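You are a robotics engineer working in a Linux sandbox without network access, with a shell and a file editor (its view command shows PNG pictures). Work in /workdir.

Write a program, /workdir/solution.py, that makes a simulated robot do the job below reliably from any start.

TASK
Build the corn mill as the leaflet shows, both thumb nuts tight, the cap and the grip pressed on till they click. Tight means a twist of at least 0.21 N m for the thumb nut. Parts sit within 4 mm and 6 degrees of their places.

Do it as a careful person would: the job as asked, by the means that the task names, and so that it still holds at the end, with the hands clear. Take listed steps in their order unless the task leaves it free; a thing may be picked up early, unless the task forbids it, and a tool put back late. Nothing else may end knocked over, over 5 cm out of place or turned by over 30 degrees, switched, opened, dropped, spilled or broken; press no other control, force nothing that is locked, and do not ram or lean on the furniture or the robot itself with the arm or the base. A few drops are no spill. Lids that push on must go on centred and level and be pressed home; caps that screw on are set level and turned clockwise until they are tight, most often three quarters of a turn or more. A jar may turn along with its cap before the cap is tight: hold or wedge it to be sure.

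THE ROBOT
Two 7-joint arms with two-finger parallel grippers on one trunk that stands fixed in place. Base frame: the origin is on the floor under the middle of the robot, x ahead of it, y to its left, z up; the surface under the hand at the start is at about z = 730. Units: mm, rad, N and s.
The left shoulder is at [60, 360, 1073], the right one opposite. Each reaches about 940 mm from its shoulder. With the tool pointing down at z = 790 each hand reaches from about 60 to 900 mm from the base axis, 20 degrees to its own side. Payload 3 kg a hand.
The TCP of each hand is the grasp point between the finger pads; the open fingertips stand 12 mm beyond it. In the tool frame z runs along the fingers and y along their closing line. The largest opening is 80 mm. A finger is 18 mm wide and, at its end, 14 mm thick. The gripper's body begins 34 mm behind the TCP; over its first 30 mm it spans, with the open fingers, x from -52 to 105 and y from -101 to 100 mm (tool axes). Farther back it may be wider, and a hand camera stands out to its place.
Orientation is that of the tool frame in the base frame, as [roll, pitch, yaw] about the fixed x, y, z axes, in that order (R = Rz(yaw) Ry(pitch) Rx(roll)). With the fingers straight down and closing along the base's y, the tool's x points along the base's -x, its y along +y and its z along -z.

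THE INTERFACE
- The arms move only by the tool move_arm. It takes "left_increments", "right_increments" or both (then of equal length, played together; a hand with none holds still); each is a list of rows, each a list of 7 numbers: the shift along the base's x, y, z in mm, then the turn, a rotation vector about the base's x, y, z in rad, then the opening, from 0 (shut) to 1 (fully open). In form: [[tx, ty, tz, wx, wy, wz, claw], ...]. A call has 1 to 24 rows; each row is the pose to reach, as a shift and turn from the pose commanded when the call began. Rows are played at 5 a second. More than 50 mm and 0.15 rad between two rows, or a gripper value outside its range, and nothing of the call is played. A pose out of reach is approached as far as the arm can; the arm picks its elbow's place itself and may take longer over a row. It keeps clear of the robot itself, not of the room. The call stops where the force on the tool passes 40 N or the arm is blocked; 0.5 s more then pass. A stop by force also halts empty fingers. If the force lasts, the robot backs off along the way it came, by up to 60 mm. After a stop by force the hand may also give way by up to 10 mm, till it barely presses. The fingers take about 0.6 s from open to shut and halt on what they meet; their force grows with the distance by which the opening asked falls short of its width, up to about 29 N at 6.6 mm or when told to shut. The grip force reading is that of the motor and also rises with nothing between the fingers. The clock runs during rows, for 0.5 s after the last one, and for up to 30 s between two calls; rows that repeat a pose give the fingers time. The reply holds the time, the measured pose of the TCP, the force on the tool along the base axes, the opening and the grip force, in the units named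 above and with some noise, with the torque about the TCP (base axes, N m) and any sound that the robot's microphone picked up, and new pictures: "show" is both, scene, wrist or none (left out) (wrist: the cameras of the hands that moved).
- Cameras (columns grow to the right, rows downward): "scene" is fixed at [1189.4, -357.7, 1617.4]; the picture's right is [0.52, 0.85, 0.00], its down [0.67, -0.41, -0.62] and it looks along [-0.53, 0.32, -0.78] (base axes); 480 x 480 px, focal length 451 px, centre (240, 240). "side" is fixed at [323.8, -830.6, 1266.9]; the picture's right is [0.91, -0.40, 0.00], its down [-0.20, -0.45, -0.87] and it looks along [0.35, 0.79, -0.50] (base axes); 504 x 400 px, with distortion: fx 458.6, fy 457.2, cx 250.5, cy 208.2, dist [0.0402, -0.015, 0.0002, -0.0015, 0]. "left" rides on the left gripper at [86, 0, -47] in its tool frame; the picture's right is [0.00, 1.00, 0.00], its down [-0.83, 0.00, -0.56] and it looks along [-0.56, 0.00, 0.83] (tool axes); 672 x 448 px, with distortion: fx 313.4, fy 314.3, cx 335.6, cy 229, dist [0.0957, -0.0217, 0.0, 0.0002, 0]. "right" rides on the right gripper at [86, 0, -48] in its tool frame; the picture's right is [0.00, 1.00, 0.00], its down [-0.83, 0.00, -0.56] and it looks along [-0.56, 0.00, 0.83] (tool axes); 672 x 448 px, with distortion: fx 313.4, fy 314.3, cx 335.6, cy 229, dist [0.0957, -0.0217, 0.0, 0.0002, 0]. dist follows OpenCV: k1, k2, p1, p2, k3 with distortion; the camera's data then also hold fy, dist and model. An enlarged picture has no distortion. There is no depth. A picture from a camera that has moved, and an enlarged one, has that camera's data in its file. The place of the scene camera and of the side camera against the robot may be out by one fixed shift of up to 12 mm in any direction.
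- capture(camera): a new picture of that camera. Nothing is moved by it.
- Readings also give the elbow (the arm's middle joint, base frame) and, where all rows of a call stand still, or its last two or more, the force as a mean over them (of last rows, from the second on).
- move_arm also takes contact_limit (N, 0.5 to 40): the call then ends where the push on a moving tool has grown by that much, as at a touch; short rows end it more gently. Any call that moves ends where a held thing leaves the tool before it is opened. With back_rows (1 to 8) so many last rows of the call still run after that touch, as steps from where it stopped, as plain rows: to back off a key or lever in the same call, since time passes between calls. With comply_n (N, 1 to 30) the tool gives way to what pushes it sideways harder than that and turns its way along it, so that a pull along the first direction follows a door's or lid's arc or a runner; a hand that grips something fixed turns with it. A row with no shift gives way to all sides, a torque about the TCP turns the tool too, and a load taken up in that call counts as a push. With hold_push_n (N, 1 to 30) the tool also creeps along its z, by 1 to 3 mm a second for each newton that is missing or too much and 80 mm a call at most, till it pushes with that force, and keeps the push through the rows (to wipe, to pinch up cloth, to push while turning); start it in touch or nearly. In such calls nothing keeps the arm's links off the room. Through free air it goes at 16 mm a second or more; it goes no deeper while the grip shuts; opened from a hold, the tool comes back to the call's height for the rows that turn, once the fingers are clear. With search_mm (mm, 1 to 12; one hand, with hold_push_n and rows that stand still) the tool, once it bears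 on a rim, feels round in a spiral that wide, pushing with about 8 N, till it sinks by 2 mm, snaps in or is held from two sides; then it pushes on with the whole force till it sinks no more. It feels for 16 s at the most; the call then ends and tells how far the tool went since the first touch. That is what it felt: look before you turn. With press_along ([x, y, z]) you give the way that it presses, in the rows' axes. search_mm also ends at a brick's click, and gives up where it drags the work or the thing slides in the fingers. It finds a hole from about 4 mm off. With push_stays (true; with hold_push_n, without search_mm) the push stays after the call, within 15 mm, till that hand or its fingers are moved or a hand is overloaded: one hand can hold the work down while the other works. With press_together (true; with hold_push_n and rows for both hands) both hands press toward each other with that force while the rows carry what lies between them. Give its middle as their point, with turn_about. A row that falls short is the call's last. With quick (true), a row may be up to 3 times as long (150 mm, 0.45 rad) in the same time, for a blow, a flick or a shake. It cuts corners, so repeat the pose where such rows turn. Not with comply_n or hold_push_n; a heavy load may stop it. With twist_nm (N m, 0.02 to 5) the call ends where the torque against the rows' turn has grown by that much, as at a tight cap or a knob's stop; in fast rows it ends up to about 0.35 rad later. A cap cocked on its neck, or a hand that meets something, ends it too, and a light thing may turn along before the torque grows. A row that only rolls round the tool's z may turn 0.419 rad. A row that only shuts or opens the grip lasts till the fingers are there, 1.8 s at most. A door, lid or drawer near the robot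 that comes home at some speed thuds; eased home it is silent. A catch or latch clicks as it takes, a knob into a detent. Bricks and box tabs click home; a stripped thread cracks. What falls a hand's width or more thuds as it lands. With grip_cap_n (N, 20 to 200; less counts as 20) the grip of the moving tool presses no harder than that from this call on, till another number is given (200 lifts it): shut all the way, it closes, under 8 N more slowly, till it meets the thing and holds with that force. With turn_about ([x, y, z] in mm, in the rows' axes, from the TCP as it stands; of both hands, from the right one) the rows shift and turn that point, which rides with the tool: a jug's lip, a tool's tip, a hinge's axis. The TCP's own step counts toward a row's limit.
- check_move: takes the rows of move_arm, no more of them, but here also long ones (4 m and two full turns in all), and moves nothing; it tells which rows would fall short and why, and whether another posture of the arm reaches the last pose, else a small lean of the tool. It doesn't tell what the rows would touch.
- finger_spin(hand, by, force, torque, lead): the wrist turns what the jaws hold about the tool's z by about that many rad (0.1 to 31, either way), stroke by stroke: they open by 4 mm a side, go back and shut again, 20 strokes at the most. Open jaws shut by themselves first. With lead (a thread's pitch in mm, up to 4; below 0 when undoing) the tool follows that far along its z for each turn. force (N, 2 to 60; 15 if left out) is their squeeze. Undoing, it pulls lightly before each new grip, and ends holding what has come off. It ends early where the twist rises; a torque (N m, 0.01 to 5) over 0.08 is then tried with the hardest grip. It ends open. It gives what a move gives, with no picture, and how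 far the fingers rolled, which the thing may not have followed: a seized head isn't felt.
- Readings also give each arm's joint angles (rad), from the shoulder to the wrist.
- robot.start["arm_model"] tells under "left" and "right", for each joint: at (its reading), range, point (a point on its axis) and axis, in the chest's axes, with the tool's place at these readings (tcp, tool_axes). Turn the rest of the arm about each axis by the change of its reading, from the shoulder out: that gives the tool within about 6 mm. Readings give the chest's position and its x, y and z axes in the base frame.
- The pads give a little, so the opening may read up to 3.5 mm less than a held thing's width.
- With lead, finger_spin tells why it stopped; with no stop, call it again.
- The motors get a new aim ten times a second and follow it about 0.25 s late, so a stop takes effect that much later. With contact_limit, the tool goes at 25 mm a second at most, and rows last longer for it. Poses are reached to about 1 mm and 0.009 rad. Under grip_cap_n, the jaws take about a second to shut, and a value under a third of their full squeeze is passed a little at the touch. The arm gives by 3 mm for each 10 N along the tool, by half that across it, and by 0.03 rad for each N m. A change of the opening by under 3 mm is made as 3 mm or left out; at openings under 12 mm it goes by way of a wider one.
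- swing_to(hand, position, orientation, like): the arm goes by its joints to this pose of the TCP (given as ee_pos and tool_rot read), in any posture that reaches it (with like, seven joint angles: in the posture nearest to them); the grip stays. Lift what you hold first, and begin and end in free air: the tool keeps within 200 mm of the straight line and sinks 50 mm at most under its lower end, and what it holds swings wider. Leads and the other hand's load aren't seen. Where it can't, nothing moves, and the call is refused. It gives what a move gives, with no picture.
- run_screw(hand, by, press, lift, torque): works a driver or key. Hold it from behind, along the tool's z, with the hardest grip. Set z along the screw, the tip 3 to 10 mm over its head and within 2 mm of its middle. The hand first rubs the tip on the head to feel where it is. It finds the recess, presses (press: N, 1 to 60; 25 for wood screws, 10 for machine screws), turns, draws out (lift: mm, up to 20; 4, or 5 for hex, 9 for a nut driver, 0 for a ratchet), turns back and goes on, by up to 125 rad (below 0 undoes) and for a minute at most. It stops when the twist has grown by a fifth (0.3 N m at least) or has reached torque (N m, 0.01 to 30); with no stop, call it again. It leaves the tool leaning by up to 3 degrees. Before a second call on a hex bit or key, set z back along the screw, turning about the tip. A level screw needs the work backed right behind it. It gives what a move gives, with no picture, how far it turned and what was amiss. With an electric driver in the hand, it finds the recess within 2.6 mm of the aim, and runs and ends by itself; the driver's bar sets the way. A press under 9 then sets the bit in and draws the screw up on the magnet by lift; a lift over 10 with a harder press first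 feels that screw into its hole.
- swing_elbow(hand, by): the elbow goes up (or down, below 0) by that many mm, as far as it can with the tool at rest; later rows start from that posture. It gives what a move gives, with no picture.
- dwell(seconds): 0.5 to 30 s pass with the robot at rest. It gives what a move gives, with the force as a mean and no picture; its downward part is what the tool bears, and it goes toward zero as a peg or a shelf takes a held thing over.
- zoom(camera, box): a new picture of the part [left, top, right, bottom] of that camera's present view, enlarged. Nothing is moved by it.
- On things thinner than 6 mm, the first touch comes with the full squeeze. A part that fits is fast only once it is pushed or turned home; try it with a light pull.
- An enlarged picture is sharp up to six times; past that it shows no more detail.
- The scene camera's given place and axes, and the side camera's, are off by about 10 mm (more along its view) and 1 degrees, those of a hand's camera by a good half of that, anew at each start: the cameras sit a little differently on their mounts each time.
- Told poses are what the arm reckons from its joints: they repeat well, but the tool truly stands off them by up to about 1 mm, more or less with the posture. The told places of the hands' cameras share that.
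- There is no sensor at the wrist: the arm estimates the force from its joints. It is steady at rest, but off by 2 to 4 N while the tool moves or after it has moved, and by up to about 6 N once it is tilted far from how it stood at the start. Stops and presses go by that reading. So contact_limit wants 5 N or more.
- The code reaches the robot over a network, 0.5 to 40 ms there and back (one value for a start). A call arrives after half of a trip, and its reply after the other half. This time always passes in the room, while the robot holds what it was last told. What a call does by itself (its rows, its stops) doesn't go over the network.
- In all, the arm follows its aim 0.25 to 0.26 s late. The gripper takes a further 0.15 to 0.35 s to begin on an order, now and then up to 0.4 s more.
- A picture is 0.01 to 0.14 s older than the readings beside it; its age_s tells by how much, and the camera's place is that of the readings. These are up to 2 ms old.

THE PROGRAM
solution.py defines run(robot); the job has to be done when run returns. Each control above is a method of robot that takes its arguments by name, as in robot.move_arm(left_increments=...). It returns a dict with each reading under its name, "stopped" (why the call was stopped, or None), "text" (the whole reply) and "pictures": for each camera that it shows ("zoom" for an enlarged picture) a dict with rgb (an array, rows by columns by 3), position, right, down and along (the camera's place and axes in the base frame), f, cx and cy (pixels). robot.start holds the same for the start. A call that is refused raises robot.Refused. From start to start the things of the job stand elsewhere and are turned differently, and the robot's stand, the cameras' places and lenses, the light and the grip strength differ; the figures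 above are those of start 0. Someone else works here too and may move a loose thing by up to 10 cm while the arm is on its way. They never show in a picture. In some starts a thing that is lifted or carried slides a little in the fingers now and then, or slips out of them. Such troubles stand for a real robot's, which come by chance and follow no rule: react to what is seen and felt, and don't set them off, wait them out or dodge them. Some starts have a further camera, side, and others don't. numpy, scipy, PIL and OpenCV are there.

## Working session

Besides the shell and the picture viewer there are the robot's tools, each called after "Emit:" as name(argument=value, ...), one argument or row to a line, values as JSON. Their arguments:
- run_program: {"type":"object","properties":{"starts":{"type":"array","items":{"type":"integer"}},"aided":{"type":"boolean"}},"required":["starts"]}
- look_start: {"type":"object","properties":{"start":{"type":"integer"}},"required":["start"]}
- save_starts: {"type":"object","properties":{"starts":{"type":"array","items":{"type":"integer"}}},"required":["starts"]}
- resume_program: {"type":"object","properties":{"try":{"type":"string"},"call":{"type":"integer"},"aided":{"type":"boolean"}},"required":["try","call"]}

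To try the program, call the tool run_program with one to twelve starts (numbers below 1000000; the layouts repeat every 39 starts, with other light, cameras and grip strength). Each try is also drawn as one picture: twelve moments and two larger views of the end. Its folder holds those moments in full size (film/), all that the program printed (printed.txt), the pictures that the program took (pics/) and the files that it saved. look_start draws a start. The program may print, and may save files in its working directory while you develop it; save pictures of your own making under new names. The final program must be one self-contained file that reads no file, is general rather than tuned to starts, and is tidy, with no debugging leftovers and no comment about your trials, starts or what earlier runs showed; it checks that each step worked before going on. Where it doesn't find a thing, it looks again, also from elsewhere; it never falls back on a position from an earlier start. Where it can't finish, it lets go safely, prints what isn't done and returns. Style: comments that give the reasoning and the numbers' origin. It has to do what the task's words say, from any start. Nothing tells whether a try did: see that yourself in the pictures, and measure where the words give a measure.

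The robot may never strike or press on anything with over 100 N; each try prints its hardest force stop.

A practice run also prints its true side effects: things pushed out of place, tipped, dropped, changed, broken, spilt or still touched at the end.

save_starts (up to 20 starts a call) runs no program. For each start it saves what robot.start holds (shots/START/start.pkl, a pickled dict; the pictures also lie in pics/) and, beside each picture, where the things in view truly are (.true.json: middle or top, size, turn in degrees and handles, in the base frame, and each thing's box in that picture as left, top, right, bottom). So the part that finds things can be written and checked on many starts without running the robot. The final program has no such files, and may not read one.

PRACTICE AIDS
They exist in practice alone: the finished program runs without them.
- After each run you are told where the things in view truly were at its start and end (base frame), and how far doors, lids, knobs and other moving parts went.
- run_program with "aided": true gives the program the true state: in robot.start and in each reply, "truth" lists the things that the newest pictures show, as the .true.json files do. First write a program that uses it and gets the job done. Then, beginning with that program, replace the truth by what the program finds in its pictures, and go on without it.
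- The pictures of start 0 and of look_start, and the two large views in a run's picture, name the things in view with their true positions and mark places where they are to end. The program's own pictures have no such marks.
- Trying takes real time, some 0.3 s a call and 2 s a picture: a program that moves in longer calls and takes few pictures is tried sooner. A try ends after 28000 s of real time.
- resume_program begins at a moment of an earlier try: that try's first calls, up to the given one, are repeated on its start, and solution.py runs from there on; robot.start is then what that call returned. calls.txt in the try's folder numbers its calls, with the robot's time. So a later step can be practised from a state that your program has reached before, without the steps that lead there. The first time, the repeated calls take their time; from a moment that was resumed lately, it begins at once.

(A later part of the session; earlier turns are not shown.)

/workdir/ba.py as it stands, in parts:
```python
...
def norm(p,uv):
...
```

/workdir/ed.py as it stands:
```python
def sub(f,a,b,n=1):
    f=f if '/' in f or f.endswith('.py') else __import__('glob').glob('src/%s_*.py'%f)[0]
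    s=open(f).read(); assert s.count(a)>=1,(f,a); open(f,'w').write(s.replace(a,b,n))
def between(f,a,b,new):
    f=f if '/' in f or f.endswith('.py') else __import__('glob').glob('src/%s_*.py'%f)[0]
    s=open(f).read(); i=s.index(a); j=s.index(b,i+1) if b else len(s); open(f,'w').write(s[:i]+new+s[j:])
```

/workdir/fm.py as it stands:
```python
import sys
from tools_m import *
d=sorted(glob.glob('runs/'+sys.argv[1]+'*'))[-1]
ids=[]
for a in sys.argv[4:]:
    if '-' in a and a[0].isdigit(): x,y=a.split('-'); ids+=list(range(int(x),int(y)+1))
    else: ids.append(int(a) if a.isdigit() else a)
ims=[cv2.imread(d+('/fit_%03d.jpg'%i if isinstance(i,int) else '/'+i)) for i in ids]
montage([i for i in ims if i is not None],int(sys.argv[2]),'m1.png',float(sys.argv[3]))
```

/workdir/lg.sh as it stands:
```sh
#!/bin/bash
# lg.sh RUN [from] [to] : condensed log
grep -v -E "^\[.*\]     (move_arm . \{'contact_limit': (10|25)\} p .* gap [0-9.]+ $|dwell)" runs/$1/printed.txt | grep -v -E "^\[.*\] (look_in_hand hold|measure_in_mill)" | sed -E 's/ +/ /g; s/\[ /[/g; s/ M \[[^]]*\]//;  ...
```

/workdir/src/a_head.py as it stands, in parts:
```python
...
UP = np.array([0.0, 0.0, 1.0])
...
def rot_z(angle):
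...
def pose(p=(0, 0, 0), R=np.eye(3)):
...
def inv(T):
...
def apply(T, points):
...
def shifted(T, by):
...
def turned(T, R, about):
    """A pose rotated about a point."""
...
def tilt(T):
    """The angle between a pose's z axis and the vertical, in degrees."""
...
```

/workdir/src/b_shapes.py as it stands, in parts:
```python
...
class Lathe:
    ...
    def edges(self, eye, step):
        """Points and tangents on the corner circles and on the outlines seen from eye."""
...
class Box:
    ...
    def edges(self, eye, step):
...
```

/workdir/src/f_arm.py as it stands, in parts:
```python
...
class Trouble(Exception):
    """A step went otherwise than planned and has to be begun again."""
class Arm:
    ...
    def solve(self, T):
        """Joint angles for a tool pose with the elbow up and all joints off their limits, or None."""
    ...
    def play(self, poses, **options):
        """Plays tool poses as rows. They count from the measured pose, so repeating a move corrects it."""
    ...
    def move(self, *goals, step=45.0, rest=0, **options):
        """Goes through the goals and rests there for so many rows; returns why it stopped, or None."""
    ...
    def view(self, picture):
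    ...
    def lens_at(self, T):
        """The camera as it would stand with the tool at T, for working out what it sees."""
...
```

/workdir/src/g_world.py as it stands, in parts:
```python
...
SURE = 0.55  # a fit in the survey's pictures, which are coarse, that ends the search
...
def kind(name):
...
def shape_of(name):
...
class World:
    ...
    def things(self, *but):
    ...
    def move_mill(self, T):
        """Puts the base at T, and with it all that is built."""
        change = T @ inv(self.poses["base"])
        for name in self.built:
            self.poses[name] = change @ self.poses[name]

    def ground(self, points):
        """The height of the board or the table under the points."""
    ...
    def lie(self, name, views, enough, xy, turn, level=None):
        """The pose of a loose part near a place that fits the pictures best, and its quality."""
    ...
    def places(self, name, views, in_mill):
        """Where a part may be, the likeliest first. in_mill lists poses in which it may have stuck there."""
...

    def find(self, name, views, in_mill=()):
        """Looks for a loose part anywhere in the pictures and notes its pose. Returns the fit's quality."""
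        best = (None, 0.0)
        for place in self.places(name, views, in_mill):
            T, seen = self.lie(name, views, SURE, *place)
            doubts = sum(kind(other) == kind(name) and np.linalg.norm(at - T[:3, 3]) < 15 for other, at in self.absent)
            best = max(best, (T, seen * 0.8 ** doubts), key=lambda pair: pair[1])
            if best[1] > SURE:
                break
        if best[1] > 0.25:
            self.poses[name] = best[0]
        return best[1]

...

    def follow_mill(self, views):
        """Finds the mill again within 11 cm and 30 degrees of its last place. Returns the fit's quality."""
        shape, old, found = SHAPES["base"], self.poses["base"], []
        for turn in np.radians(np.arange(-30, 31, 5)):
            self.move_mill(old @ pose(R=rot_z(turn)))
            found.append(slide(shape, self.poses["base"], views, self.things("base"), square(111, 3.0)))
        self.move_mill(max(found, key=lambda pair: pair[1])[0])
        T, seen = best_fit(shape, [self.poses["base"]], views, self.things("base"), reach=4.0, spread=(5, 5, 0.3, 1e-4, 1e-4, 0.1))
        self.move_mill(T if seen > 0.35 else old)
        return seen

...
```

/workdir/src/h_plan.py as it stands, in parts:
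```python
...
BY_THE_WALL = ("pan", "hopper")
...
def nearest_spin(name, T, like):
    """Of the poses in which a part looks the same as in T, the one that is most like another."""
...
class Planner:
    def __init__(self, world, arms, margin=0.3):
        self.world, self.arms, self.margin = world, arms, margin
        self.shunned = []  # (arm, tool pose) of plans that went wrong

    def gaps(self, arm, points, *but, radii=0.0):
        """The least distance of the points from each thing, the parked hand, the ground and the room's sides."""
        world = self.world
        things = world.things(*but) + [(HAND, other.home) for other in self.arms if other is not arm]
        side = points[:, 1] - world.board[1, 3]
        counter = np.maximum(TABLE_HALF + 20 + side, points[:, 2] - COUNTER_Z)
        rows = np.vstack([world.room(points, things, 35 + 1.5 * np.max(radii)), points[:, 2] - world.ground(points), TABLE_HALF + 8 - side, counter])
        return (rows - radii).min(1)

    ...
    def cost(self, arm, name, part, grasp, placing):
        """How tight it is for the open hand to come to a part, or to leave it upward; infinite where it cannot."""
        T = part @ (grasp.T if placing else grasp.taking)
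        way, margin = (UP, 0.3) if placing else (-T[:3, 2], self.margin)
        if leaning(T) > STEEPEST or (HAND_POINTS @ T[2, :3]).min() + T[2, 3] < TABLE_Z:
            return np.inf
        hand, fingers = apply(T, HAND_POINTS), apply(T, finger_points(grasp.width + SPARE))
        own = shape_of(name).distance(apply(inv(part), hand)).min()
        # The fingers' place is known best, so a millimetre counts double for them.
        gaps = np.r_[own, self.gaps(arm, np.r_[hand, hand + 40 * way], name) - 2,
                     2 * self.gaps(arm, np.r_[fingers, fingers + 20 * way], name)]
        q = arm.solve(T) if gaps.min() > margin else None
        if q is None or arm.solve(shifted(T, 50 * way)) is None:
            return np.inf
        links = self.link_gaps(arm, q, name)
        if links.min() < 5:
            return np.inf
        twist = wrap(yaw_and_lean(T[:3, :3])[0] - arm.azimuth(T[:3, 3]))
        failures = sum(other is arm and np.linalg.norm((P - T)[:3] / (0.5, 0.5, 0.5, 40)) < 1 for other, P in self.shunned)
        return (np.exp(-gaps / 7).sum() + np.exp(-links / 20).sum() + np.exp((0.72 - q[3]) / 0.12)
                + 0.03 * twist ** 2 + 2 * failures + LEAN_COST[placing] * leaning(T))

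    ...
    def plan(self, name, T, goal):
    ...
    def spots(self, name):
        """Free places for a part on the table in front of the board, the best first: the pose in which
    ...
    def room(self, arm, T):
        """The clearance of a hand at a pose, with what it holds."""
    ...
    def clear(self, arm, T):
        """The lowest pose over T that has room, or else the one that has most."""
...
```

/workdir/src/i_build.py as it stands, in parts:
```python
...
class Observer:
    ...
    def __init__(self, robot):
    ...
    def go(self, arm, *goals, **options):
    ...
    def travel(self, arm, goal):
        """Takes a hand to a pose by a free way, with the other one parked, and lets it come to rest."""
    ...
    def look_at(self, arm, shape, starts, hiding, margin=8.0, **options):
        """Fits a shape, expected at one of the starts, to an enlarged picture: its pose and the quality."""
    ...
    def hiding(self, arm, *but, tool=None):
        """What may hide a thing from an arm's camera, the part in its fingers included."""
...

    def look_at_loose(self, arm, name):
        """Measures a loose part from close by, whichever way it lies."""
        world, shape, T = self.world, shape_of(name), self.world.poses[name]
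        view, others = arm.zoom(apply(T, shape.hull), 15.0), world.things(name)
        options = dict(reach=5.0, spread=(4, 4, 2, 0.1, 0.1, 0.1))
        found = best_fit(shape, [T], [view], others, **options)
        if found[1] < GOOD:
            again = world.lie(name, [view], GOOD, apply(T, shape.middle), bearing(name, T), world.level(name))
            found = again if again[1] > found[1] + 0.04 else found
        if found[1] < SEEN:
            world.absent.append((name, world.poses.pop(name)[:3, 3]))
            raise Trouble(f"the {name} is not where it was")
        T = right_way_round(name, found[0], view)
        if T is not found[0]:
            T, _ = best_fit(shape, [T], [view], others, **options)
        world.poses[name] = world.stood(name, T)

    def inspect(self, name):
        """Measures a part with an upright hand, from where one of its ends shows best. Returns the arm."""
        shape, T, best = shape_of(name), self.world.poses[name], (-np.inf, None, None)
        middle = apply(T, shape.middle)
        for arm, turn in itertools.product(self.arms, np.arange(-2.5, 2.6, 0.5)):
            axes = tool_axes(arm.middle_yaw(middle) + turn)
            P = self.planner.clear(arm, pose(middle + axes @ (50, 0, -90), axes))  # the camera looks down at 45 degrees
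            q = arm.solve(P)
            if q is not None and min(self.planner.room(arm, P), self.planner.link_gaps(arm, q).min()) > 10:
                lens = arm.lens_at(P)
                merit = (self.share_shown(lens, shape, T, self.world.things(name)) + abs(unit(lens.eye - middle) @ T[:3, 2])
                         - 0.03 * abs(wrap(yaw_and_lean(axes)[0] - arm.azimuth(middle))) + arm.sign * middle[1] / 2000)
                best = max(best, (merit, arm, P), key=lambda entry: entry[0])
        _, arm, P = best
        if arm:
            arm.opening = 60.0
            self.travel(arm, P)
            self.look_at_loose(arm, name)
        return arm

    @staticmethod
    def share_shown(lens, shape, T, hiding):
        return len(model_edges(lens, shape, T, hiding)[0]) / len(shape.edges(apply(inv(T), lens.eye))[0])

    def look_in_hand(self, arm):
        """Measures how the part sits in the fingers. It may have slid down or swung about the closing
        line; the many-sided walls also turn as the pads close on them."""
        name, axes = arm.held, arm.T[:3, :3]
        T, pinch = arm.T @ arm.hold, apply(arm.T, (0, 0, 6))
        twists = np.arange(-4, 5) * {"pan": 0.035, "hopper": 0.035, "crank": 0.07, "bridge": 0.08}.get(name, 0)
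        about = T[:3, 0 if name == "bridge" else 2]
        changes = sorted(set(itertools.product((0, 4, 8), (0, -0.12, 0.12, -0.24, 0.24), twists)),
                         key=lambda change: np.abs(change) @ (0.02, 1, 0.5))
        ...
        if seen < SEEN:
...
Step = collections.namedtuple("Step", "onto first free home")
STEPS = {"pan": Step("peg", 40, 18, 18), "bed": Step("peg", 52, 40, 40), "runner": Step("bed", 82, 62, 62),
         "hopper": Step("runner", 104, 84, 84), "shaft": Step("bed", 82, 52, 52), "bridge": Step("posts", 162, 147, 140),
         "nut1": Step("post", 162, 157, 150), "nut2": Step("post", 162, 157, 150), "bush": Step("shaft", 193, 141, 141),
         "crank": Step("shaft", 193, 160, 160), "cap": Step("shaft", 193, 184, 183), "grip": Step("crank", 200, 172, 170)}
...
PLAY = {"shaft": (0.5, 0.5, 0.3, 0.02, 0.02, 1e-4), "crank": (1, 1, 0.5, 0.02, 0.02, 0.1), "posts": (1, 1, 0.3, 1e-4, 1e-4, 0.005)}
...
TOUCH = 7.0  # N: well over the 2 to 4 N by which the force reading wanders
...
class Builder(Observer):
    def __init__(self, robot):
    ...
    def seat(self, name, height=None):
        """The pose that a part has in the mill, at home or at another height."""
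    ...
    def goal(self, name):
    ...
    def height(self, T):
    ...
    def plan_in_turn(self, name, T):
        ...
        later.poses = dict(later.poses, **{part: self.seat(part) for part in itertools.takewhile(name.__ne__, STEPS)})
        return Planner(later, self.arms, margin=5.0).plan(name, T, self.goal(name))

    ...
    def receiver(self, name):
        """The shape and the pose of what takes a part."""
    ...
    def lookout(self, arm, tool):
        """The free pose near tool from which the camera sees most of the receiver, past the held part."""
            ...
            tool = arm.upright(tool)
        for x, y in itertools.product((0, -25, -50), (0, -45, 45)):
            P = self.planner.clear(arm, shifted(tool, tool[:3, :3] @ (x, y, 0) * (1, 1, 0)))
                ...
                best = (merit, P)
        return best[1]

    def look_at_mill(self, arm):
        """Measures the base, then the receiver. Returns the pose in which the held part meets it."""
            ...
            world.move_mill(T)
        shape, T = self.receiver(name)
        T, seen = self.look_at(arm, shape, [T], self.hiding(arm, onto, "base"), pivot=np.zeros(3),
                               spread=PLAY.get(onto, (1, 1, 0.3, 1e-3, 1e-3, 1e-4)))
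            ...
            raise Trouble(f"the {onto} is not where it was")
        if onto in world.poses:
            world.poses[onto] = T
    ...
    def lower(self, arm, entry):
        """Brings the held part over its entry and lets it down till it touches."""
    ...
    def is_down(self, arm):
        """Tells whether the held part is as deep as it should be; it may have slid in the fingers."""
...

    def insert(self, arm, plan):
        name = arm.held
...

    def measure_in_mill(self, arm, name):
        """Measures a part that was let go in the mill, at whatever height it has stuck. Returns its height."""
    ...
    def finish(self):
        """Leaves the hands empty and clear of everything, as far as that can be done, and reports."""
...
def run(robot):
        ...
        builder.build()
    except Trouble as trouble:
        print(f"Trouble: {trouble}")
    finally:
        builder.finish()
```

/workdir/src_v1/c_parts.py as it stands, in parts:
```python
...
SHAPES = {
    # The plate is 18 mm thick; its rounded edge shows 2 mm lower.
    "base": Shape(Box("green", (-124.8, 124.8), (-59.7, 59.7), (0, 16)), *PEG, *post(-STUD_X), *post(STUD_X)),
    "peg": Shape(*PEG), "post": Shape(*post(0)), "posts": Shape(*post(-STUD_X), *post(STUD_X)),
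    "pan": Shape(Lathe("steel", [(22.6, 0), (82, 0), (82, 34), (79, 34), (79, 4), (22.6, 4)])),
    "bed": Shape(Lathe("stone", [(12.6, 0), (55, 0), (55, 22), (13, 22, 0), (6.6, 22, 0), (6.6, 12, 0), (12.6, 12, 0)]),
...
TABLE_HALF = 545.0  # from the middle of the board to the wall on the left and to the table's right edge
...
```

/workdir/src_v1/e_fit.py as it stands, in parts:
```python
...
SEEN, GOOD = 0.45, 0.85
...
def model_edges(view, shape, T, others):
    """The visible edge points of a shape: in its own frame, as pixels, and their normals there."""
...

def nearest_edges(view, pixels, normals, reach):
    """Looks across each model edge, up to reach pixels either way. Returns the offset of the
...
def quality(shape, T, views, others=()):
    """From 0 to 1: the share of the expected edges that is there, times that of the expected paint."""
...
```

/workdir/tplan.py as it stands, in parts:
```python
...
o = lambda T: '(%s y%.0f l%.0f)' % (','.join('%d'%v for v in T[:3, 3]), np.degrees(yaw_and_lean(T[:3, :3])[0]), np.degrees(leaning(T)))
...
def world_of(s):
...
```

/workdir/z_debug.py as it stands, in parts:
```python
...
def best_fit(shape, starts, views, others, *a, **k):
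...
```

```bash
cd /workdir && grep -E "^\[(19[6-9]|20[0-5]|23[3-9]) " runs/025_start0/printed.txt | grep -E "move_arm" | cut -c1-200; sed -n '199,204p;234,238p' runs/025_start0/calls.txt | cut -c1-260; echo; ./lg.sh 025_start1 1 135 | grep -v -E "swing_elbow|fit [0-9]+ (look_at_mill|lie)" | cut -c1-170
```

```text
[200 532s]     move_arm r {'contact_limit': 10} p [ 518.8 -209.6  798.9] F [-2.3, -2.1, 1.8] M [0.22, -0.27, -0.09] gap 24.1 
[202 537s]     move_arm r {'contact_limit': 25} p [ 519.4 -209.7  833.6] F [-1.3, -1.4, -0.8] M [0.09, -0.15, -0.03] gap 2.2 
[203 542s]     move_arm r {} p [521.7 -73.9 937.5] F [-2.2, -1.0, -0.3] M [0.02, -0.24, 0.02] gap 0.0 heard: thud | stopped in row 8 (right hand): the held thing left the tool; the commanded pose is n
[235 636s]     move_arm r {'contact_limit': 10} p [ 507.4 -100.8  799. ] F [-1.3, -0.9, 1.1] M [-0.04, -0.11, 0.04] gap 25.0 
[237 641s]     move_arm r {'contact_limit': 25} p [ 507.1 -100.1  827.5] F [-1.6, 0.4, 0.5] M [-0.17, -0.14, -0.08] gap 0.0 stopped in row 1 (right hand): the held thing left the tool; the commanded p
199 354.8 s zoom
200 358.1 s move_arm
201 359.2 s move_arm
202 361.1 s move_arm
203 363.4 s move_arm
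204 364.6 s move_arm
234 417.4 s zoom
235 420.8 s move_arm
236 421.9 s move_arm
237 423.4 s move_arm
238 424.5 s move_arm

[29 49s] find base q0.65 [623. -34. 825.] t0
[29 51s] first_look [-3.04 7.07 8.21] [0.2 0.18 -0.3 ] [2.17 6.69 -6.3 ] [-0.18 -0.04 0.51]
[29 54s] find bridge q0.70 [786. -25. 756.] t0
[29 56s] find bed q0.73 [771. 195. 765.] t0
[29 60s] find runner q0.72 [782. 423. 765.] t12
[29 63s] find crank q0.74 [700. -419. 761.] t0
[29 65s] find bush q0.70 [456. 256. 741.] t0
[29 66s] find nut1 q0.69 [702. -349. 749.] t0
[29 68s] find nut2 q0.71 [717. -224. 749.] t0
[29 69s] find grip q0.75 [542. -222. 766.] t0
[29 71s] find cap q0.67 [778. -202. 751.] t0
[29 75s] find pan q0.61 [601. 220. 760.] t0
[29 88s] find hopper q0.77 [542. -462. 766.] t0
[29 92s] find shaft q0.65 [640. 360. 816.] t0
[40 135s] fit 1 calibrate_on_base base at [622.5 -34.1 742. ] tilt 0.0 d=[-0.7 -0.12 0. ] r=[0. 0. 0.6] q 0.80 
[40 135s] calibrate_on_base [-2.98 5.59 10.1 ] [0.44 0.15 -0.31]
[50 158s] fit 2 calibrate_on_base base at [623.4 -34.5 742. ] tilt 0.0 d=[0.86 -0.31 -0. ] r=[0. -0. -0.1] q 0.86 
[50 158s] calibrate_on_base [0.84 7.92 -5.66] [0.08 0.01 0.57]
[53 165s] find_front heading 107.0
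[53 165s] plan pan pan left cost 0.39 pick [547. 161. 765.] yaw -42 lean 0 place [564. -88. 782.] yaw -48 lean 0
[53 165s] plan bed bed left cost 0.25 pick [771. 195. 780.] yaw -13 lean 0 place [623. -34. 818.] yaw -33 lean 0
[53 166s] plan bridge NONE
[53 166s] plan bridge bridge left cost 1.59 pick [421. -25. 745.] yaw -90 lean 0 place [623. -34. 904.] yaw -73 lean 0
[53 166s] plan_room bridge bridge right cost 1.34 pick [785. -25. 768.] yaw 90 lean 7 place [421. -25. 746.] yaw 90 lean 0
[53 166s] ==== pick bridge right cost 1.34 pick [785. -25. 768.] yaw 90 lean 7 place [421. -25. 746.] yaw 90 lean 0
[55 171s] fit 3 look_at_loose bridge at [785.7 -25.1 747.8] tilt 1.1 d=[0.06 -0.1 -3.59] r=[0.2 -1.1 -0.1] q 0.97 
[61 189s] fit 4 look_in_hand bridge at [421. -24.7 757.1] tilt 2.4 d=[-0.22 -0.06 0.86] r=[0. 2.5 0.1] q 0.95 
[63 192s] move_arm r {'contact_limit': 7.0} p [420.7 -25.1 744.9] F [-2.1, 0.8, 0.0] gap 31.8 stopped in row 1 (right hand): TOUCH
[65 195s] plan bridge NONE
[65 195s] plan bridge bridge left cost 1.59 pick [421. -25. 745.] yaw -90 lean 0 place [623. -34. 904.] yaw -73 lean 0
[65 195s] plan_room bridge bridge left cost 1.18 pick [421. -25. 744.] yaw -90 lean 0 place [421. -25. 745.] yaw -90 lean 0
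[65 195s] ==== pick bridge left cost 1.18 pick [421. -25. 744.] yaw -90 lean 0 place [421. -25. 745.] yaw -90 lean 0
[68 204s] fit 5 look_at_loose bridge at [420.2 -26.8 730.3] tilt 0.2 d=[-1.04 -1.56 0.95] r=[0.1 0. -0. ] q 0.97 
[74 220s] fit 6 look_in_hand bridge at [420.8 -24.4 754.7] tilt 0.9 d=[-0.25 -0.16 0. ] r=[0.1 -1.1 0.1] q 0.96 
[76 222s] move_arm l {'contact_limit': 7.0} p [421.1 -25.1 744.2] F [0.6, 0.7, -1.3] gap 31.8 stopped in row 1 (left hand): TOUCH
[78 225s] plan bridge NONE
[78 225s] plan bridge bridge left cost 1.59 pick [421. -25. 745.] yaw -90 lean 0 place [623. -34. 904.] yaw -73 lean 0
[78 225s] plan_room bridge bridge left cost 1.18 pick [421. -25. 744.] yaw -90 lean 0 place [421. -25. 745.] yaw -90 lean 0
[78 225s] ==== pick bridge left cost 1.18 pick [421. -25. 744.] yaw -90 lean 0 place [421. -25. 745.] yaw -90 lean 0
[80 227s] fit 7 look_at_loose bridge at [420.6 -24.1 729.8] tilt 0.3 d=[-0.03 1.13 0.6 ] r=[0.2 0.1 0.1] q 0.98 
[85 240s] fit 8 look_in_hand bridge at [419.9 -26.5 755.5] tilt 1.0 d=[-0.47 -1.29 0.23] r=[0.5 -0.9 -0.2] q 0.95 
[87 243s] move_arm l {'contact_limit': 7.0} p [422.1 -23.4 744.4] F [0.3, 0.5, -2.2] gap 31.8 stopped in row 1 (left hand): TOUCH
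[89 248s] plan bridge bridge left cost 2.10 pick [421. -24. 746.] yaw -90 lean 12 place [623. -34. 906.] yaw -73 lean 12
[89 249s] plan nut2 nut2 right cost 1.30 pick [717. -224. 757.] yaw -11 lean 0 place [592. 69. 915.] yaw 57 lean 0
[89 250s] plan cap cap right cost 1.30 pick [778. -203. 760.] yaw -42 lean 12 place [624. -34. 944.] yaw 27 lean 12
[89 250s] plan grip grip right cost 0.20 pick [542. -222. 777.] yaw 17 lean 0 place [685. -16. 946.] yaw 27 lean 0
[89 251s] plan pan pan left cost 0.39 pick [547. 161. 765.] yaw -42 lean 0 place [564. -88. 782.] yaw -48 lean 0
[89 251s] ==== pick pan left cost 0.39 pick [547. 161. 765.] yaw -42 lean 0 place [564. -88. 782.] yaw -48 lean 0
[91 256s] fit 9 look_at_loose pan at [599.1 219.4 742.9] tilt 0.5 d=[-1.43 -0.72 0.32] r=[0.3 0.4 -0. ] q 0.69 
[96 274s] fit 12 look_in_hand pan at [658.7 -7.1 927.7] tilt 0.4 d=[1.57 -2.74 -1.43] r=[0.2 0.5 -2.1] q 0.85 
[101 282s] move_arm l {'contact_limit': 7.0} p [561.4 -84.8 784.5] F [-0.4, 0.9, -0.9] gap 4.1 stopped in row 1 (left hand): TOUCH
[101 282s] lower foot h 19.6 off [0.37 -0.19]
[104 287s] fit 15 measure_in_mill pan at [622.2 -34.2 761.5] tilt 0.3 d=[-0.32 0.38 1.41] r=[0.1 0.3 0. ] q 0.79 
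[104 287s] plan bed bed left cost 0.27 pick [771. 195. 780.] yaw -13 lean 0 place [622. -34. 818.] yaw -34 lean 0
[104 287s] ==== pick bed left cost 0.27 pick [771. 195. 780.] yaw -13 lean 0 place [622. -34. 818.] yaw -34 lean 0
[106 292s] fit 16 look_at_loose bed at [769.7 194. 742.3] tilt 0.3 d=[-0.96 -1.22 -1.91] r=[0.1 0.2 -0. ] q 0.92 
[111 308s] fit 17 look_in_hand bed at [689.3 -25.9 857.4] tilt 0.2 d=[0.04 -0.35 -0.27] r=[0.2 -0.1 -0.1] q 0.95 
[116 320s] move_arm l {'contact_limit': 7.0} p [622.8 -34.6 819. ] F [-0.4, 0.8, -3.5] gap 25.2 stopped in row 1 (left hand): TOUCH
[116 320s] lower foot h 40.8 off [0.46 -0.41]
[119 326s] fit 20 measure_in_mill bed at [622.8 -35.4 782.3] tilt 0.1 d=[-0.06 -0.12 0.3 ] r=[0.1 0.1 -0. ] q 0.93 
[121 330s] fit 21 look_at_loose runner at [781.9 417.6 741.4] tilt 12.0 d=[-0.35 -0.91 -2.86] r=[0.2 0. 0. ] q 0.90 
[121 330s] inspect runner left t12
[121 330s] plan runner runner left cost 1.24 pick [782. 425. 778.] yaw 89 lean 0 place [622. -34. 842.] yaw -30 lean 12
[121 330s] ==== pick runner left cost 1.24 pick [782. 425. 778.] yaw 89 lean 0 place [622. -34. 842.] yaw -30 lean 12
[123 333s] fit 22 look_at_loose runner at [782.2 418.5 741.3] tilt 12.2 d=[0.3 0.88 -0.14] r=[-0.2 -0.3 0. ] q 0.88 
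[129 358s] fit 23 look_in_hand runner at [621.6 -35. 851. ] tilt 0.3 d=[-0.29 -0.24 0.24] r=[0.2 0.2 -0.2] q 0.71 
[134 368s] move_arm l {'contact_limit': 7.0} p [622.3 -34.1 841.6] F [-0.1, 1.1, -0.7] gap 53.3 stopped in row 1 (left hand): TOUCH
[134 368s] lower foot h 61.8 off [0.16 0.24]
[137 373s] fit 26 measure_in_mill runner at [622.4 -34.6 804.4] tilt 0.3 d=[-0.54 0.34 -0.05] r=[0.2 0.2 0. ] q 0.88 
[137 373s] plan hopper hopper right cost 0.16 pick [540. -400. 798.] yaw 2 lean 0 place [563. -18. 883.] yaw 75 lean 0
[137 373s] ==== pick hopper right cost 0.16 pick [540. -400. 798.] yaw 2 lean 0 place [563. -18. 883.] yaw 75 lean 0
[140 379s] fit 27 look_at_loose hopper at [541.2 -463.4 742.1] tilt 0.0 d=[-1.04 -1.16 0.85] r=[-0. -0. -0.] q 0.92 
[145 397s] fit 28 look_in_hand hopper at [672.5 -22.9 871.5] tilt 0.8 d=[-0.88 -0.93 -2.05] r=[0.5 1. -1.3] q 0.93 
[151 405s] move_arm r {'contact_limit': 7.0} p [563.4 -16. 901.5] F [-2.3, -0.7, 2.2] gap 4.1 stopped in row 1 (right hand): TOUCH
[151 405s] lower foot h 102.5 off [0.1 0.42]
[152 407s] fit 31 look_in_hand hopper at [624.7 -34.8 846.7] tilt 2.1 d=[1.15 -0.72 1.88] r=[-0.7 -1.6 -0.1] q 0.94 
[154 410s] fit 32 look_in_hand hopper at [673.2 -22.9 871.7] tilt 1.3 d=[-0.95 0.16 -1.43] r=[0.3 1.2 -0.1] q 0.92 
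[160 421s] move_arm r {'contact_limit': 7.0} p [564.3 -16.1 882.7] F [-3.2, -0.8, 2.6] gap 4.1 stopped in row 1 (right hand): TOUCH
[160 421s] lower foot h 83.5 off [0.3 0.44]
[163 426s] fit 35 measure_in_mill hopper at [624.4 -33.8 826. ] tilt 0.1 d=[0.36 0.29 -0.06] r=[0. -0.1 0. ] q 0.91 
[163 426s] plan shaft shaft left cost 0.26 pick [640. 360. 873.] yaw 6 lean 0 place [624. -35. 922.] yaw -32 lean 0
[163 426s] ==== pick shaft left cost 0.26 pick [640. 360. 873.] yaw 6 lean 0 place [624. -35. 922.] yaw -32 lean 0
[166 431s] fit 36 look_at_loose shaft at [639.8 359.7 742.5] tilt 0.2 d=[-0.4 0.3 -2.94] r=[0.2 0. -0. ] q 0.89 
[172 447s] fit 37 look_in_hand shaft at [600.6 -74.7 899.5] tilt 0.1 d=[0.36 -0.78 -0. ] r=[-0. -0.1 -0. ] q 0.87 
[178 461s] move_arm l {'contact_limit': 7.0} p [622. -34.3 922.3] F [-0.3, 2.3, 5.5] gap 11.8 
[178 461s] lower foot h 52.1 off [0.04 0.21]
[181 468s] fit 40 measure_in_mill shaft at [622.6 -34.7 794.2] tilt 0.1 d=[0.64 -0.44 0.04] r=[0.1 0. 0. ] q 0.80 
[181 468s] plan bridge bridge left cost 1.69 pick [421. -25. 745.] yaw -90 lean 0 place [622. -34. 904.] yaw -73 lean 0
[181 468s] ==== pick bridge left cost 1.69 pick [421. -25. 745.] yaw -90 lean 0 place [622. -34. 904.] yaw -73 lean 0
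[183 473s] fit 41 look_at_loose bridge at [421.8 -23.8 730.1] tilt 0.3 d=[0.36 0.96 0.43] r=[0.1 0. 0.3] q 0.97 
[188 486s] fit 42 look_in_hand bridge at [679.9 -70.3 919. ] tilt 2.7 d=[0.48 -1.5 -0.76] r=[1.6 -2. 0.2] q 0.90 
Trouble: the posts is not where it was
[191 492s] ==== take_stock bridge
[204 528s] fit 45 follow_mill base at [623. -34.6 742. ] tilt 0.0 d=[0.89 -0.9 -0.17] r=[0. 0. -0.] q 0.73 
[204 528s] follow_mill q 0.73 [622.98 -34.65 741.98]
[204 530s] find bush q0.00 NONE
[207 544s] fit 46 look_in_hand bridge at [421.4 -23.9 756. ] tilt 0.6 d=[-0.55 -0.09 0.32] r=[-0.5 0.6 -0.2] q 0.96 
[209 549s] move_arm l {'contact_limit': 7.0} p [422.9 -22.2 745. ] F [0.6, 1.6, -2.0] gap 31.8 stopped in row 1 (left hand): TOUCH
[211 552s] plan bridge bridge right cost 1.80 pick [422. -24. 745.] yaw 90 lean 0 place [623. -35. 904.] yaw 107 lean 0
[211 552s] ==== pick bridge right cost 1.80 pick [422. -24. 745.] yaw 90 lean 0 place [623. -35. 904.] yaw 107 lean 0
[214 560s] fit 47 look_at_loose bridge at [423.2 -22.8 729.6] tilt 0.2 d=[1.39 1.09 0. ] r=[-0.2 -0.1 0.1] q 0.99 
[219 571s] fit 48 look_in_hand bridge at [651.5 27.7 918.4] tilt 0.7 d=[-0.47 0.98 -0.61] r=[0. -0.5 0.1] q 0.95 
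Trouble: the posts is not where it was
[222 578s] ==== take_stock bridge
[235 611s] fit 51 follow_mill base at [622. -34. 742.1] tilt 1.3 d=[-0.97 0.67 0.13] r=[0. 0. 0.1] q 0.67 
[235 611s] follow_mill q 0.67 [622.01 -33.98 742.11]
[235 611s] find bush q0.73 [454. 256. 739.] t0
[235 612s] find cap q0.91 [786. -554. 749.] t28
[238 628s] fit 52 look_in_hand bridge at [422.6 -22.1 755. ] tilt 1.6 d=[0.11 0.28 0.27] r=[0.1 1.3 0.1] q 0.97 
[240 632s] move_arm r {'contact_limit': 7.0} p [423.4 -23.8 744.5] F [-1.9, 0.7, -4.6] gap 31.8 stopped in row 1 (right hand): TOUCH
[242 635s] plan bridge bridge right cost 2.47 pick [424. -23. 746.] yaw -90 lean 12 place [622. -35. 906.] yaw -73 lean 12
[242 635s] ==== pick bridge right cost 2.47 pick [424. -23. 746.] yaw -90 lean 12 place [622. -35. 906.] yaw -73 lean 12
[245 642s] fit 53 look_at_loose bridge at [423.3 -23.3 729.5] tilt 0.3 d=[-0.29 -0.9 0.35] r=[0.3 -0.3 0.2] q 0.98 
[250 656s] fit 54 look_in_hand bridge at [579.2 -48.4 955.1] tilt 0.8 d=[-0.57 -0.29 -0.03] r=[0.7 0.2 0.1] q 0.94 
```

```bash
cd /workdir && grep -E "fit (43|44|49|50|55|56|57|6[0-9]) |Trouble|TROUBLE" runs/025_start1/printed.txt | cut -c1-170; python3 fm.py 025_start1 3 0.7 42 43 44 49 50 56 2>&1 | tail -1
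```

```text
[189 487s]   fit 43 look_at_mill base at [622.5 -33.5 742.2] tilt 0.0 d=[0.41 0.24 0.02] r=[-0.  -0.   0.1] q 0.00 
[190 489s]   fit 44 look_at_mill posts at [622.7 -33.8 742.1] tilt 0.0 d=[ 0.62 -0.02 -0.  ] r=[0.  0.  0.1] q 0.00 
Trouble: the posts is not where it was
[220 572s]   fit 49 look_at_mill base at [623.3 -34.2 742. ] tilt 0.0 d=[ 0.35  0.4  -0.01] r=[ 0.  -0.  -0.1] q 0.00 
[221 573s]   fit 50 look_at_mill posts at [623.5 -34.2 742. ] tilt 0.0 d=[ 0.55  0.41 -0.  ] r=[-0.   0.  -0.1] q 0.00 
Trouble: the posts is not where it was
[251 658s]   fit 55 look_at_mill base at [622.8 -34.3 742.3] tilt 2.3 d=[ 0.78 -0.27  0.17] r=[ 0. -0.  0.] q 0.95 
[252 659s]   fit 56 look_at_mill posts at [622.4 -33.7 742. ] tilt 4.0 d=[-0.39  0.51  0.  ] r=[-0. -0.  0.] q 0.94 
[256 668s]   fit 57 look_in_hand bridge at [622.8 -33.9 902.7] tilt 0.5 d=[0.11 0.18 0.08] r=[0.4 0.  0.1] q 0.92 
[263 772s]   fit 60 look_at_loose nut at [ 701.2 -349.6  742.4] tilt 2.0 d=[-0.88 -1.01  1.26] r=[ 0.4 -2.  -0. ] q 0.81 
[263 773s]   fit 61 lie nut at [ 700.3 -349.6  743.2] tilt 0.0 d=[-0.31  0.49  1.2 ] r=[0.  0.  0.1] q 0.82 
[263 773s]   fit 62 lie nut at [ 700.8 -349.   743. ] tilt 2.9 d=[-1.5  -1.83 -1.24] r=[-7.7 11.1  0.3] q 0.82 
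[263 773s]   fit 63 lie nut at [ 705.4 -354.1  745.8] tilt 40.7 d=[ 2.15  1.01 -5.04] r=[13.6  5.8  5.9] q 0.61 
[263 773s]   fit 64 lie nut at [ 700.7 -349.9  763.5] tilt 180.0 d=[-2.89  1.62  5.5 ] r=[ 0.  -0.   0.1] q 0.49 
[268 790s]   fit 65 look_in_hand nut at [ 655.1 -137.1  930.8] tilt 0.7 d=[0.31 0.09 0.13] r=[-0.2  0.   0. ] q 0.98 
[269 792s]   fit 66 look_at_mill base at [623.4 -35.7 743. ] tilt 4.0 d=[ 0.59 -1.42  0.71] r=[ 0. -0. -0.] q 0.90 
[270 793s]   fit 67 look_at_mill post at [ 654.5 -136.6  741.9] tilt 6.9 d=[0. 0. 0.] r=[-0. -0.  0.] q 0.00 
Trouble: the post is not where it was
[288 838s]   fit 68 look_in_hand nut at [ 700.9 -349.8  767.6] tilt 0.3 d=[-0.   -0.69  0.24] r=[ 0.1  0.2 -0. ] q 0.99 
```

View /workdir/m1.png

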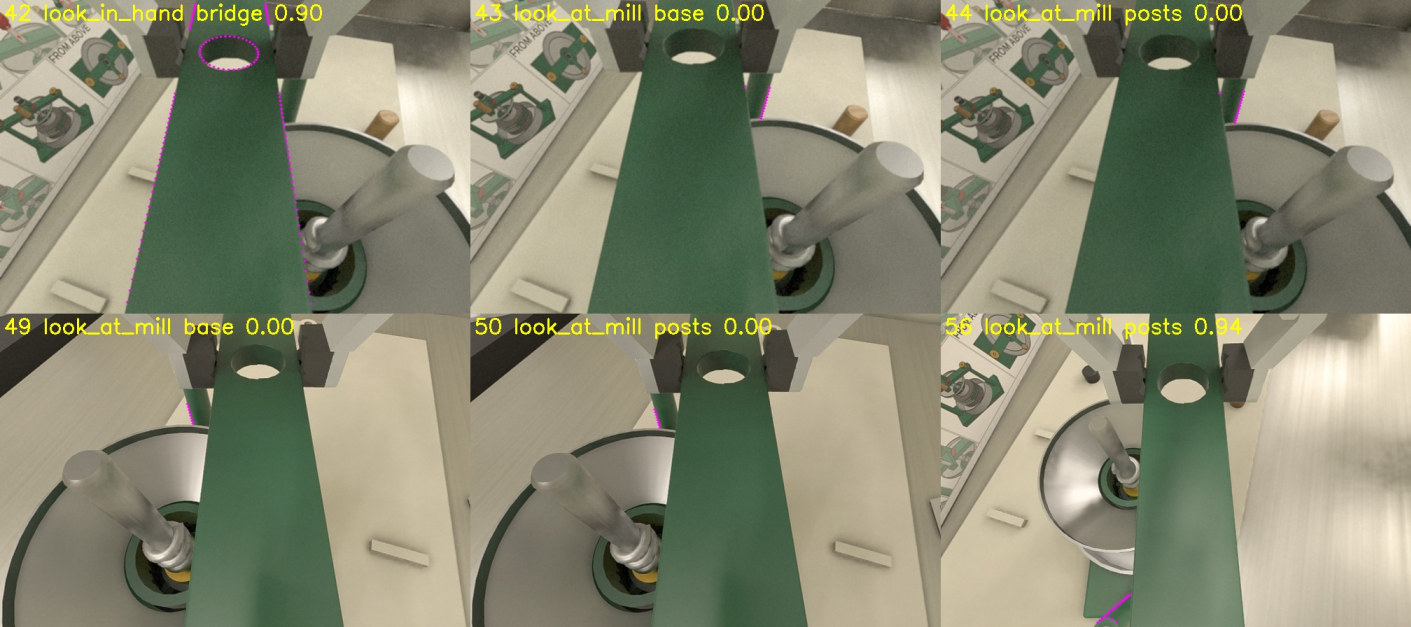

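```bash
cd /workdir && grep -E "fit (29|30|33|34) " runs/025_start1/printed.txt | cut -c1-170; python3 fm.py 025_start1 2 1.0 28 30 31 35 2>&1 | tail -1
```

```text
[146 398s]   fit 29 look_at_mill base at [623.6 -34.5 742.3] tilt 0.0 d=[ 0.78  0.21 -0.17] r=[-0.   0.   0.2] q 0.96 
[147 399s]   fit 30 look_at_mill runner at [623.3 -34.4 804. ] tilt 0.2 d=[ 0.13 -0.05 -0.31] r=[-0. -0. -0.] q 0.82 
[155 411s]   fit 33 look_at_mill base at [623.7 -34.7 742.1] tilt 0.0 d=[ 0.07 -0.16 -0.24] r=[-0. -0. -0.] q 0.95 
[156 412s]   fit 34 look_at_mill runner at [623.6 -34.4 803.5] tilt 0.2 d=[ 0.27  0.09 -0.2 ] r=[-0. -0. -0.] q 0.85 
```

View /workdir/m1.png

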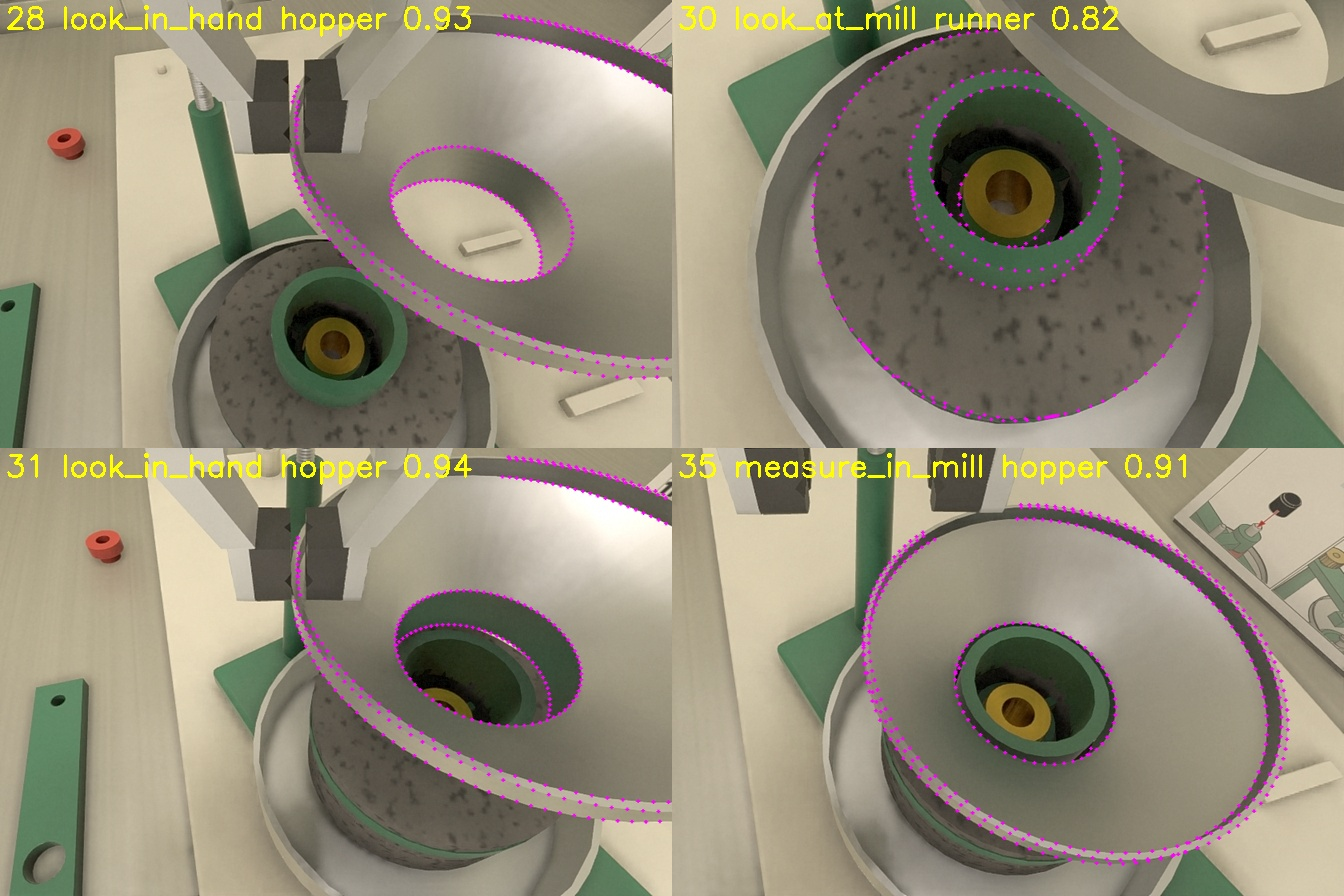

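```bash
cd /workdir && python3 - <<'E'
from ed import *
sub('g','change = T @ inv(self.poses["base"])','change = T @ np.linalg.inv(self.poses["base"])  # exact, or rounding errors would grow with each move')
between('g',"    def find(self, name, views, in_mill=()):","    def follow_mill",'''    def in_view(self, name, T, views):
        """From 0 to 1: how far the pictures can tell of a part at T. Two clear views of it make 1."""
        return min(sum(share_shown(view, shape_of(name), T, self.things(name)) for view in views), 1.0)

    def find(self, name, views, in_mill=()):
        """Looks for a loose part anywhere in the pictures and notes its pose. Returns the fit's quality."""
        best = (None, 0.0)
        for place in self.places(name, views, in_mill):
            T, seen = self.lie(name, views, SURE, *place)
            doubts = sum(kind(other) == kind(name) and np.linalg.norm(at - T[:3, 3]) < 15 for other, at in self.absent)
            best = max(best, (T, seen * self.in_view(name, T, views) * 0.8 ** doubts), key=lambda pair: pair[1])
            if best[1] > SURE:
                break
        T, seen = best
        if seen > 0.25:  # from so far off, heights are good to about 4 mm only
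            sunk = self.ground(T[None, :3, 3])[0] - T[2, 3]
            self.poses[name] = shifted(T, UP * max(sunk, 0) * (tilt(T) < 4))
        return seen

    def confirm(self, name, views):
        """Forgets a loose part if the pictures show its place without it."""
        shape, T = shape_of(name), self.poses[name]
        if self.in_view(name, T, views) == 1:
            if best_fit(shape, [T], views, self.things(name), spread=(2, 2, 1, 0.02, 0.02, 0.03))[1] < SURE:
                del self.poses[name]

''')
between('i',"    @staticmethod\n    def share_shown","    def look_in_hand","")
sub('i',"self.share_shown(","share_shown(",9)
sub('e',"def nearest_edges(",'''def share_shown(view, shape, T, others):
    """The share of a shape's edges that a camera sees; the shape itself hides about half of them."""
    return len(model_edges(view, shape, T, others)[0]) / len(shape.edges(apply(inv(T), view.eye))[0])


def nearest_edges(''')
# margin only for things
sub('h',"def __init__(self, world, arms, margin=0.3):\n        self.world, self.arms, self.margin = world, arms, margin","def __init__(self, world, arms, margin=0.0):\n        self.world, self.arms = world, arms\n        self.margin = margin  # the room to spare round the things, in taking a part")
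sub('h',"def gaps(self, arm, points, *but, radii=0.0):","def gaps(self, arm, points, *but, radii=0.0, margin=0.0):")
sub('h',"rows = np.vstack([world.room(points, things, 35 + 1.5 * np.max(radii)), points[:, 2] - world.ground(points), TABLE_HALF + 8 - side, counter])",
 "rows = np.vstack([world.room(points, things, 35 + 1.5 * np.max(radii)) - margin,\n                          points[:, 2] - world.ground(points), TABLE_HALF + 8 - side, counter])")
sub('h',"way, margin = (UP, 0.3) if placing","way, margin = (UP, 0.0) if placing")
sub('h',"""self.gaps(arm, np.r_[hand, hand + 40 * way], name) - 2,
                     2 * self.gaps(arm, np.r_[fingers, fingers + 20 * way], name)]
        q = arm.solve(T) if gaps.min() > margin else None""","""self.gaps(arm, np.r_[hand, hand + 40 * way], name, margin=margin) - 2,
                     2 * self.gaps(arm, np.r_[fingers, fingers + 20 * way], name, margin=margin / 2)]
        q = arm.solve(T) if gaps.min() > 0.3 else None""")
sub('i',"margin=5.0).plan","margin=4.0).plan")
sub('i','"pan": Step("peg", 40, 18, 18)','"pan": Step("peg", 40, 19, 19)')
between('i',"        for x, y in itertools.product((0, -25, -50), (0, -45, 45)):","        return best[1]\n\n    def look_at_mill","""        # The bridge hides both posts unless it is turned across them.
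        for x, y, turn in itertools.product((0, -25, -50), (0, -45, 45), (-0.6, 0.6) if onto == "posts" else (0,)):
            P = shifted(turned(tool, rot_z(turn), tool[:3, 3]), tool[:3, :3] @ (x, y, 0) * (1, 1, 0))
            P = self.planner.clear(arm, P)
            merit = share_shown(arm.lens_at(P), shape, T, self.hiding(arm, onto, "base", tool=P))
            merit *= 1 - np.linalg.norm(P[:3, 3] - tool[:3, 3]) / 350
            if merit > best[0] and arm.solve(P) is not None:
                best = (merit, P)
""")
between('i',"        shape, T = self.receiver(name)\n        T, seen = self.look_at(arm, shape, [T]","        if onto in world.poses:","""        shape, expected = self.receiver(name)
        T, seen = self.look_at(arm, shape, [expected], self.hiding(arm, onto, "base"), pivot=np.zeros(3),
                               spread=PLAY.get(onto, (1, 1, 0.3, 1e-3, 1e-3, 1e-4)))
        if seen < SEEN:  # little shows of some receivers; then it has to do that the rest of the mill is in place
            if base_seen < 0.6 and not any(self.is_seen(arm, part) for part in world.built[:-4:-1]):
                raise Trouble("the mill is not where it was")
            T = expected
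""")
sub('i',"    def look_at_loose(self, arm, name):",'''    def is_seen(self, arm, name):
        """Tells whether the camera sees a part where it was."""
        T = self.world.poses[name]
        return self.look_at(arm, shape_of(name), [T], self.hiding(arm, name), spread=(1, 1, 0.5, 0.01, 0.01, 0.01))[1] > 0.6

    def look_at_loose(self, arm, name):''')
between('i',"    def insert(self, arm, plan):","    def measure_in_mill",'''    def feel_in(self, arm):
        """Feels for the way in from where the held part stands on a rim."""
        name, start = arm.held, arm.T
        if name not in BY_THE_WALL:
            arm.play([start] * 3, hold_push_n=10, search_mm=3, press_along=[0, 0, -1])
            return
        # Under a lasting push these would tip out of the fingers, so they are tried at points round about.
        depth = self.height(start @ arm.hold) - STEPS[name].free
        for turn in np.pi * np.array([0, 1, 0.5, 1.5]):
            tool = shifted(start, rot_z(turn) @ (1.5, 0, 0))
            self.go(arm, shifted(arm.T, 6 * UP), shifted(tool, 5 * UP), rest=1)
            arm.move(shifted(tool, -(depth + 3) * UP), contact_limit=TOUCH)
            if start[2, 3] - arm.p[2] > 4:
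                return

    def insert(self, arm, plan):
        name = arm.held
        axes = (plan.place @ plan.grasp.T)[:3, :3]

        def as_planned(T):
            """The same pose of the part, spun so that the tool stands as the plan has it."""
            return nearest_spin(name, T, pose(R=axes) @ arm.hold)

        for tries in range(3):
            self.travel(arm, self.lookout(arm, as_planned(self.seat(name, STEPS[name].first + 15)) @ inv(arm.hold)))
            self.look_in_hand(arm)
            self.lower(arm, as_planned(self.look_at_mill(arm)))
            if self.is_down(arm):
                return
            if tries:  # a second look has not helped
                self.feel_in(arm)
                if self.is_down(arm):
                    return
        raise Trouble(f"the {name} does not go on")

''')
sub('i',"""    except Trouble as trouble:
        print(f"Trouble: {trouble}")
    finally:
        builder.finish()""","""    except Trouble as trouble:
        print(f"Trouble: {trouble}")
    finally:
        builder.finish()""")
E
cat > t13.py <<'E'
from tplan import *
import time
for s in (0,1):
  B=world_of(s); W=B.world
  for n in STEPS:
    p=B.planner.plan(n,W.poses[n] if n!='bridge' else next(B.planner.spots(n))[0],B.goal(n)) or B.planner.plan(n,next(B.planner.spots(n))[0],B.goal(n))
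    arm=p.arm; arm.held=n; arm.hold=inv(p.grasp.T); arm.gap=p.grasp.width; arm.opening=0; del W.poses[n]
    tool=shifted(p.place,UP*(STEPS[n].first+15-STEPS[n].free))@p.grasp.T
    t=time.time(); P=B.lookout(arm,tool); sh,T=B.receiver(n); L=arm.lens_at(P)
    print(s,n,o(tool),o(P),'recv pts',len(model_edges(L,sh,T,B.hiding(arm,STEPS[n].onto,'base',tool=P))[0]),'base pts',len(model_edges(L,SHAPES['base'],W.poses['base'],B.hiding(arm,'base',tool=P))[0]),'%.1fs'%(time.time()-t))
    arm.held=None; W.poses[n]=B.seat(n); W.built.append(n)
E
OMP_NUM_THREADS=1 python3 t13.py
```

```text
0 pan (575,-71,819 y-61 l0) (639,-93,915 y-61 l0) recv pts 122 base pts 282 0.1s
0 bed (645,-33,845 y-46 l0) (712,-37,881 y-46 l0) recv pts 111 base pts 250 0.1s
0 runner (645,-33,875 y-46 l0) (629,-82,959 y-46 l0) recv pts 145 base pts 55 0.1s
0 hopper (591,-1,917 y59 l0) (643,-2,929 y59 l0) recv pts 277 base pts 149 0.1s
0 shaft (645,-33,967 y-31 l0) (621,-71,1027 y-31 l0) recv pts 64 base pts 257 0.1s
0 bridge (645,-33,934 y-91 l0) (600,-32,970 y-57 l0) recv pts 108 base pts 125 0.1s
0 nut1 (646,74,935 y44 l0) (615,107,935 y44 l0) recv pts 84 base pts 150 0.0s
0 nut2 (643,-140,935 y-46 l0) (610,-172,935 y-46 l0) recv pts 84 base pts 150 0.0s
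0 bush (645,-33,971 y-91 l0) (645,-33,983 y-91 l0) recv pts 40 base pts 14 0.0s
0 crank (645,-33,965 y179 l0) (645,-33,977 y179 l0) recv pts 48 base pts 206 0.0s
0 cap (645,-33,966 y29 l0) (645,-33,978 y29 l0) recv pts 34 base pts 124 0.1s
0 grip (581,-31,989 y29 l0) (602,-19,1001 y29 l0) recv pts 163 base pts 188 0.1s
1 pan (568,-92,819 y-43 l0) (636,-93,915 y-43 l0) recv pts 122 base pts 281 0.1s
1 bed (623,-34,845 y-28 l0) (688,-17,881 y-28 l0) recv pts 111 base pts 251 0.1s
1 runner (622,-33,876 y-28 l12) (643,6,924 y-28 l12) recv pts 130 base pts 177 0.1s
1 hopper (562,-20,917 y77 l0) (612,-5,929 y77 l0) recv pts 277 base pts 149 0.1s
1 shaft (623,-34,967 y-28 l0) (601,-73,1027 y-28 l0) recv pts 64 base pts 218 0.1s
1 bridge (623,-34,934 y-73 l0) (579,-47,970 y-39 l0) recv pts 108 base pts 125 0.1s
1 nut1 (654,-137,935 y62 l0) (654,-137,947 y62 l0) recv pts 80 base pts 174 0.0s
1 nut2 (591,69,935 y62 l0) (551,90,935 y62 l0) recv pts 84 base pts 150 0.1s
1 bush (623,-34,971 y-73 l0) (623,-34,983 y-73 l0) recv pts 40 base pts 14 0.1s
1 crank (623,-34,965 y17 l0) (623,-34,977 y17 l0) recv pts 48 base pts 206 0.0s
1 cap (623,-33,967 y47 l12) (623,-33,979 y47 l12) recv pts 30 base pts 153 0.1s
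1 grip (684,-15,989 y32 l0) (684,-15,1001 y32 l0) recv pts 167 base pts 36 0.1s
```

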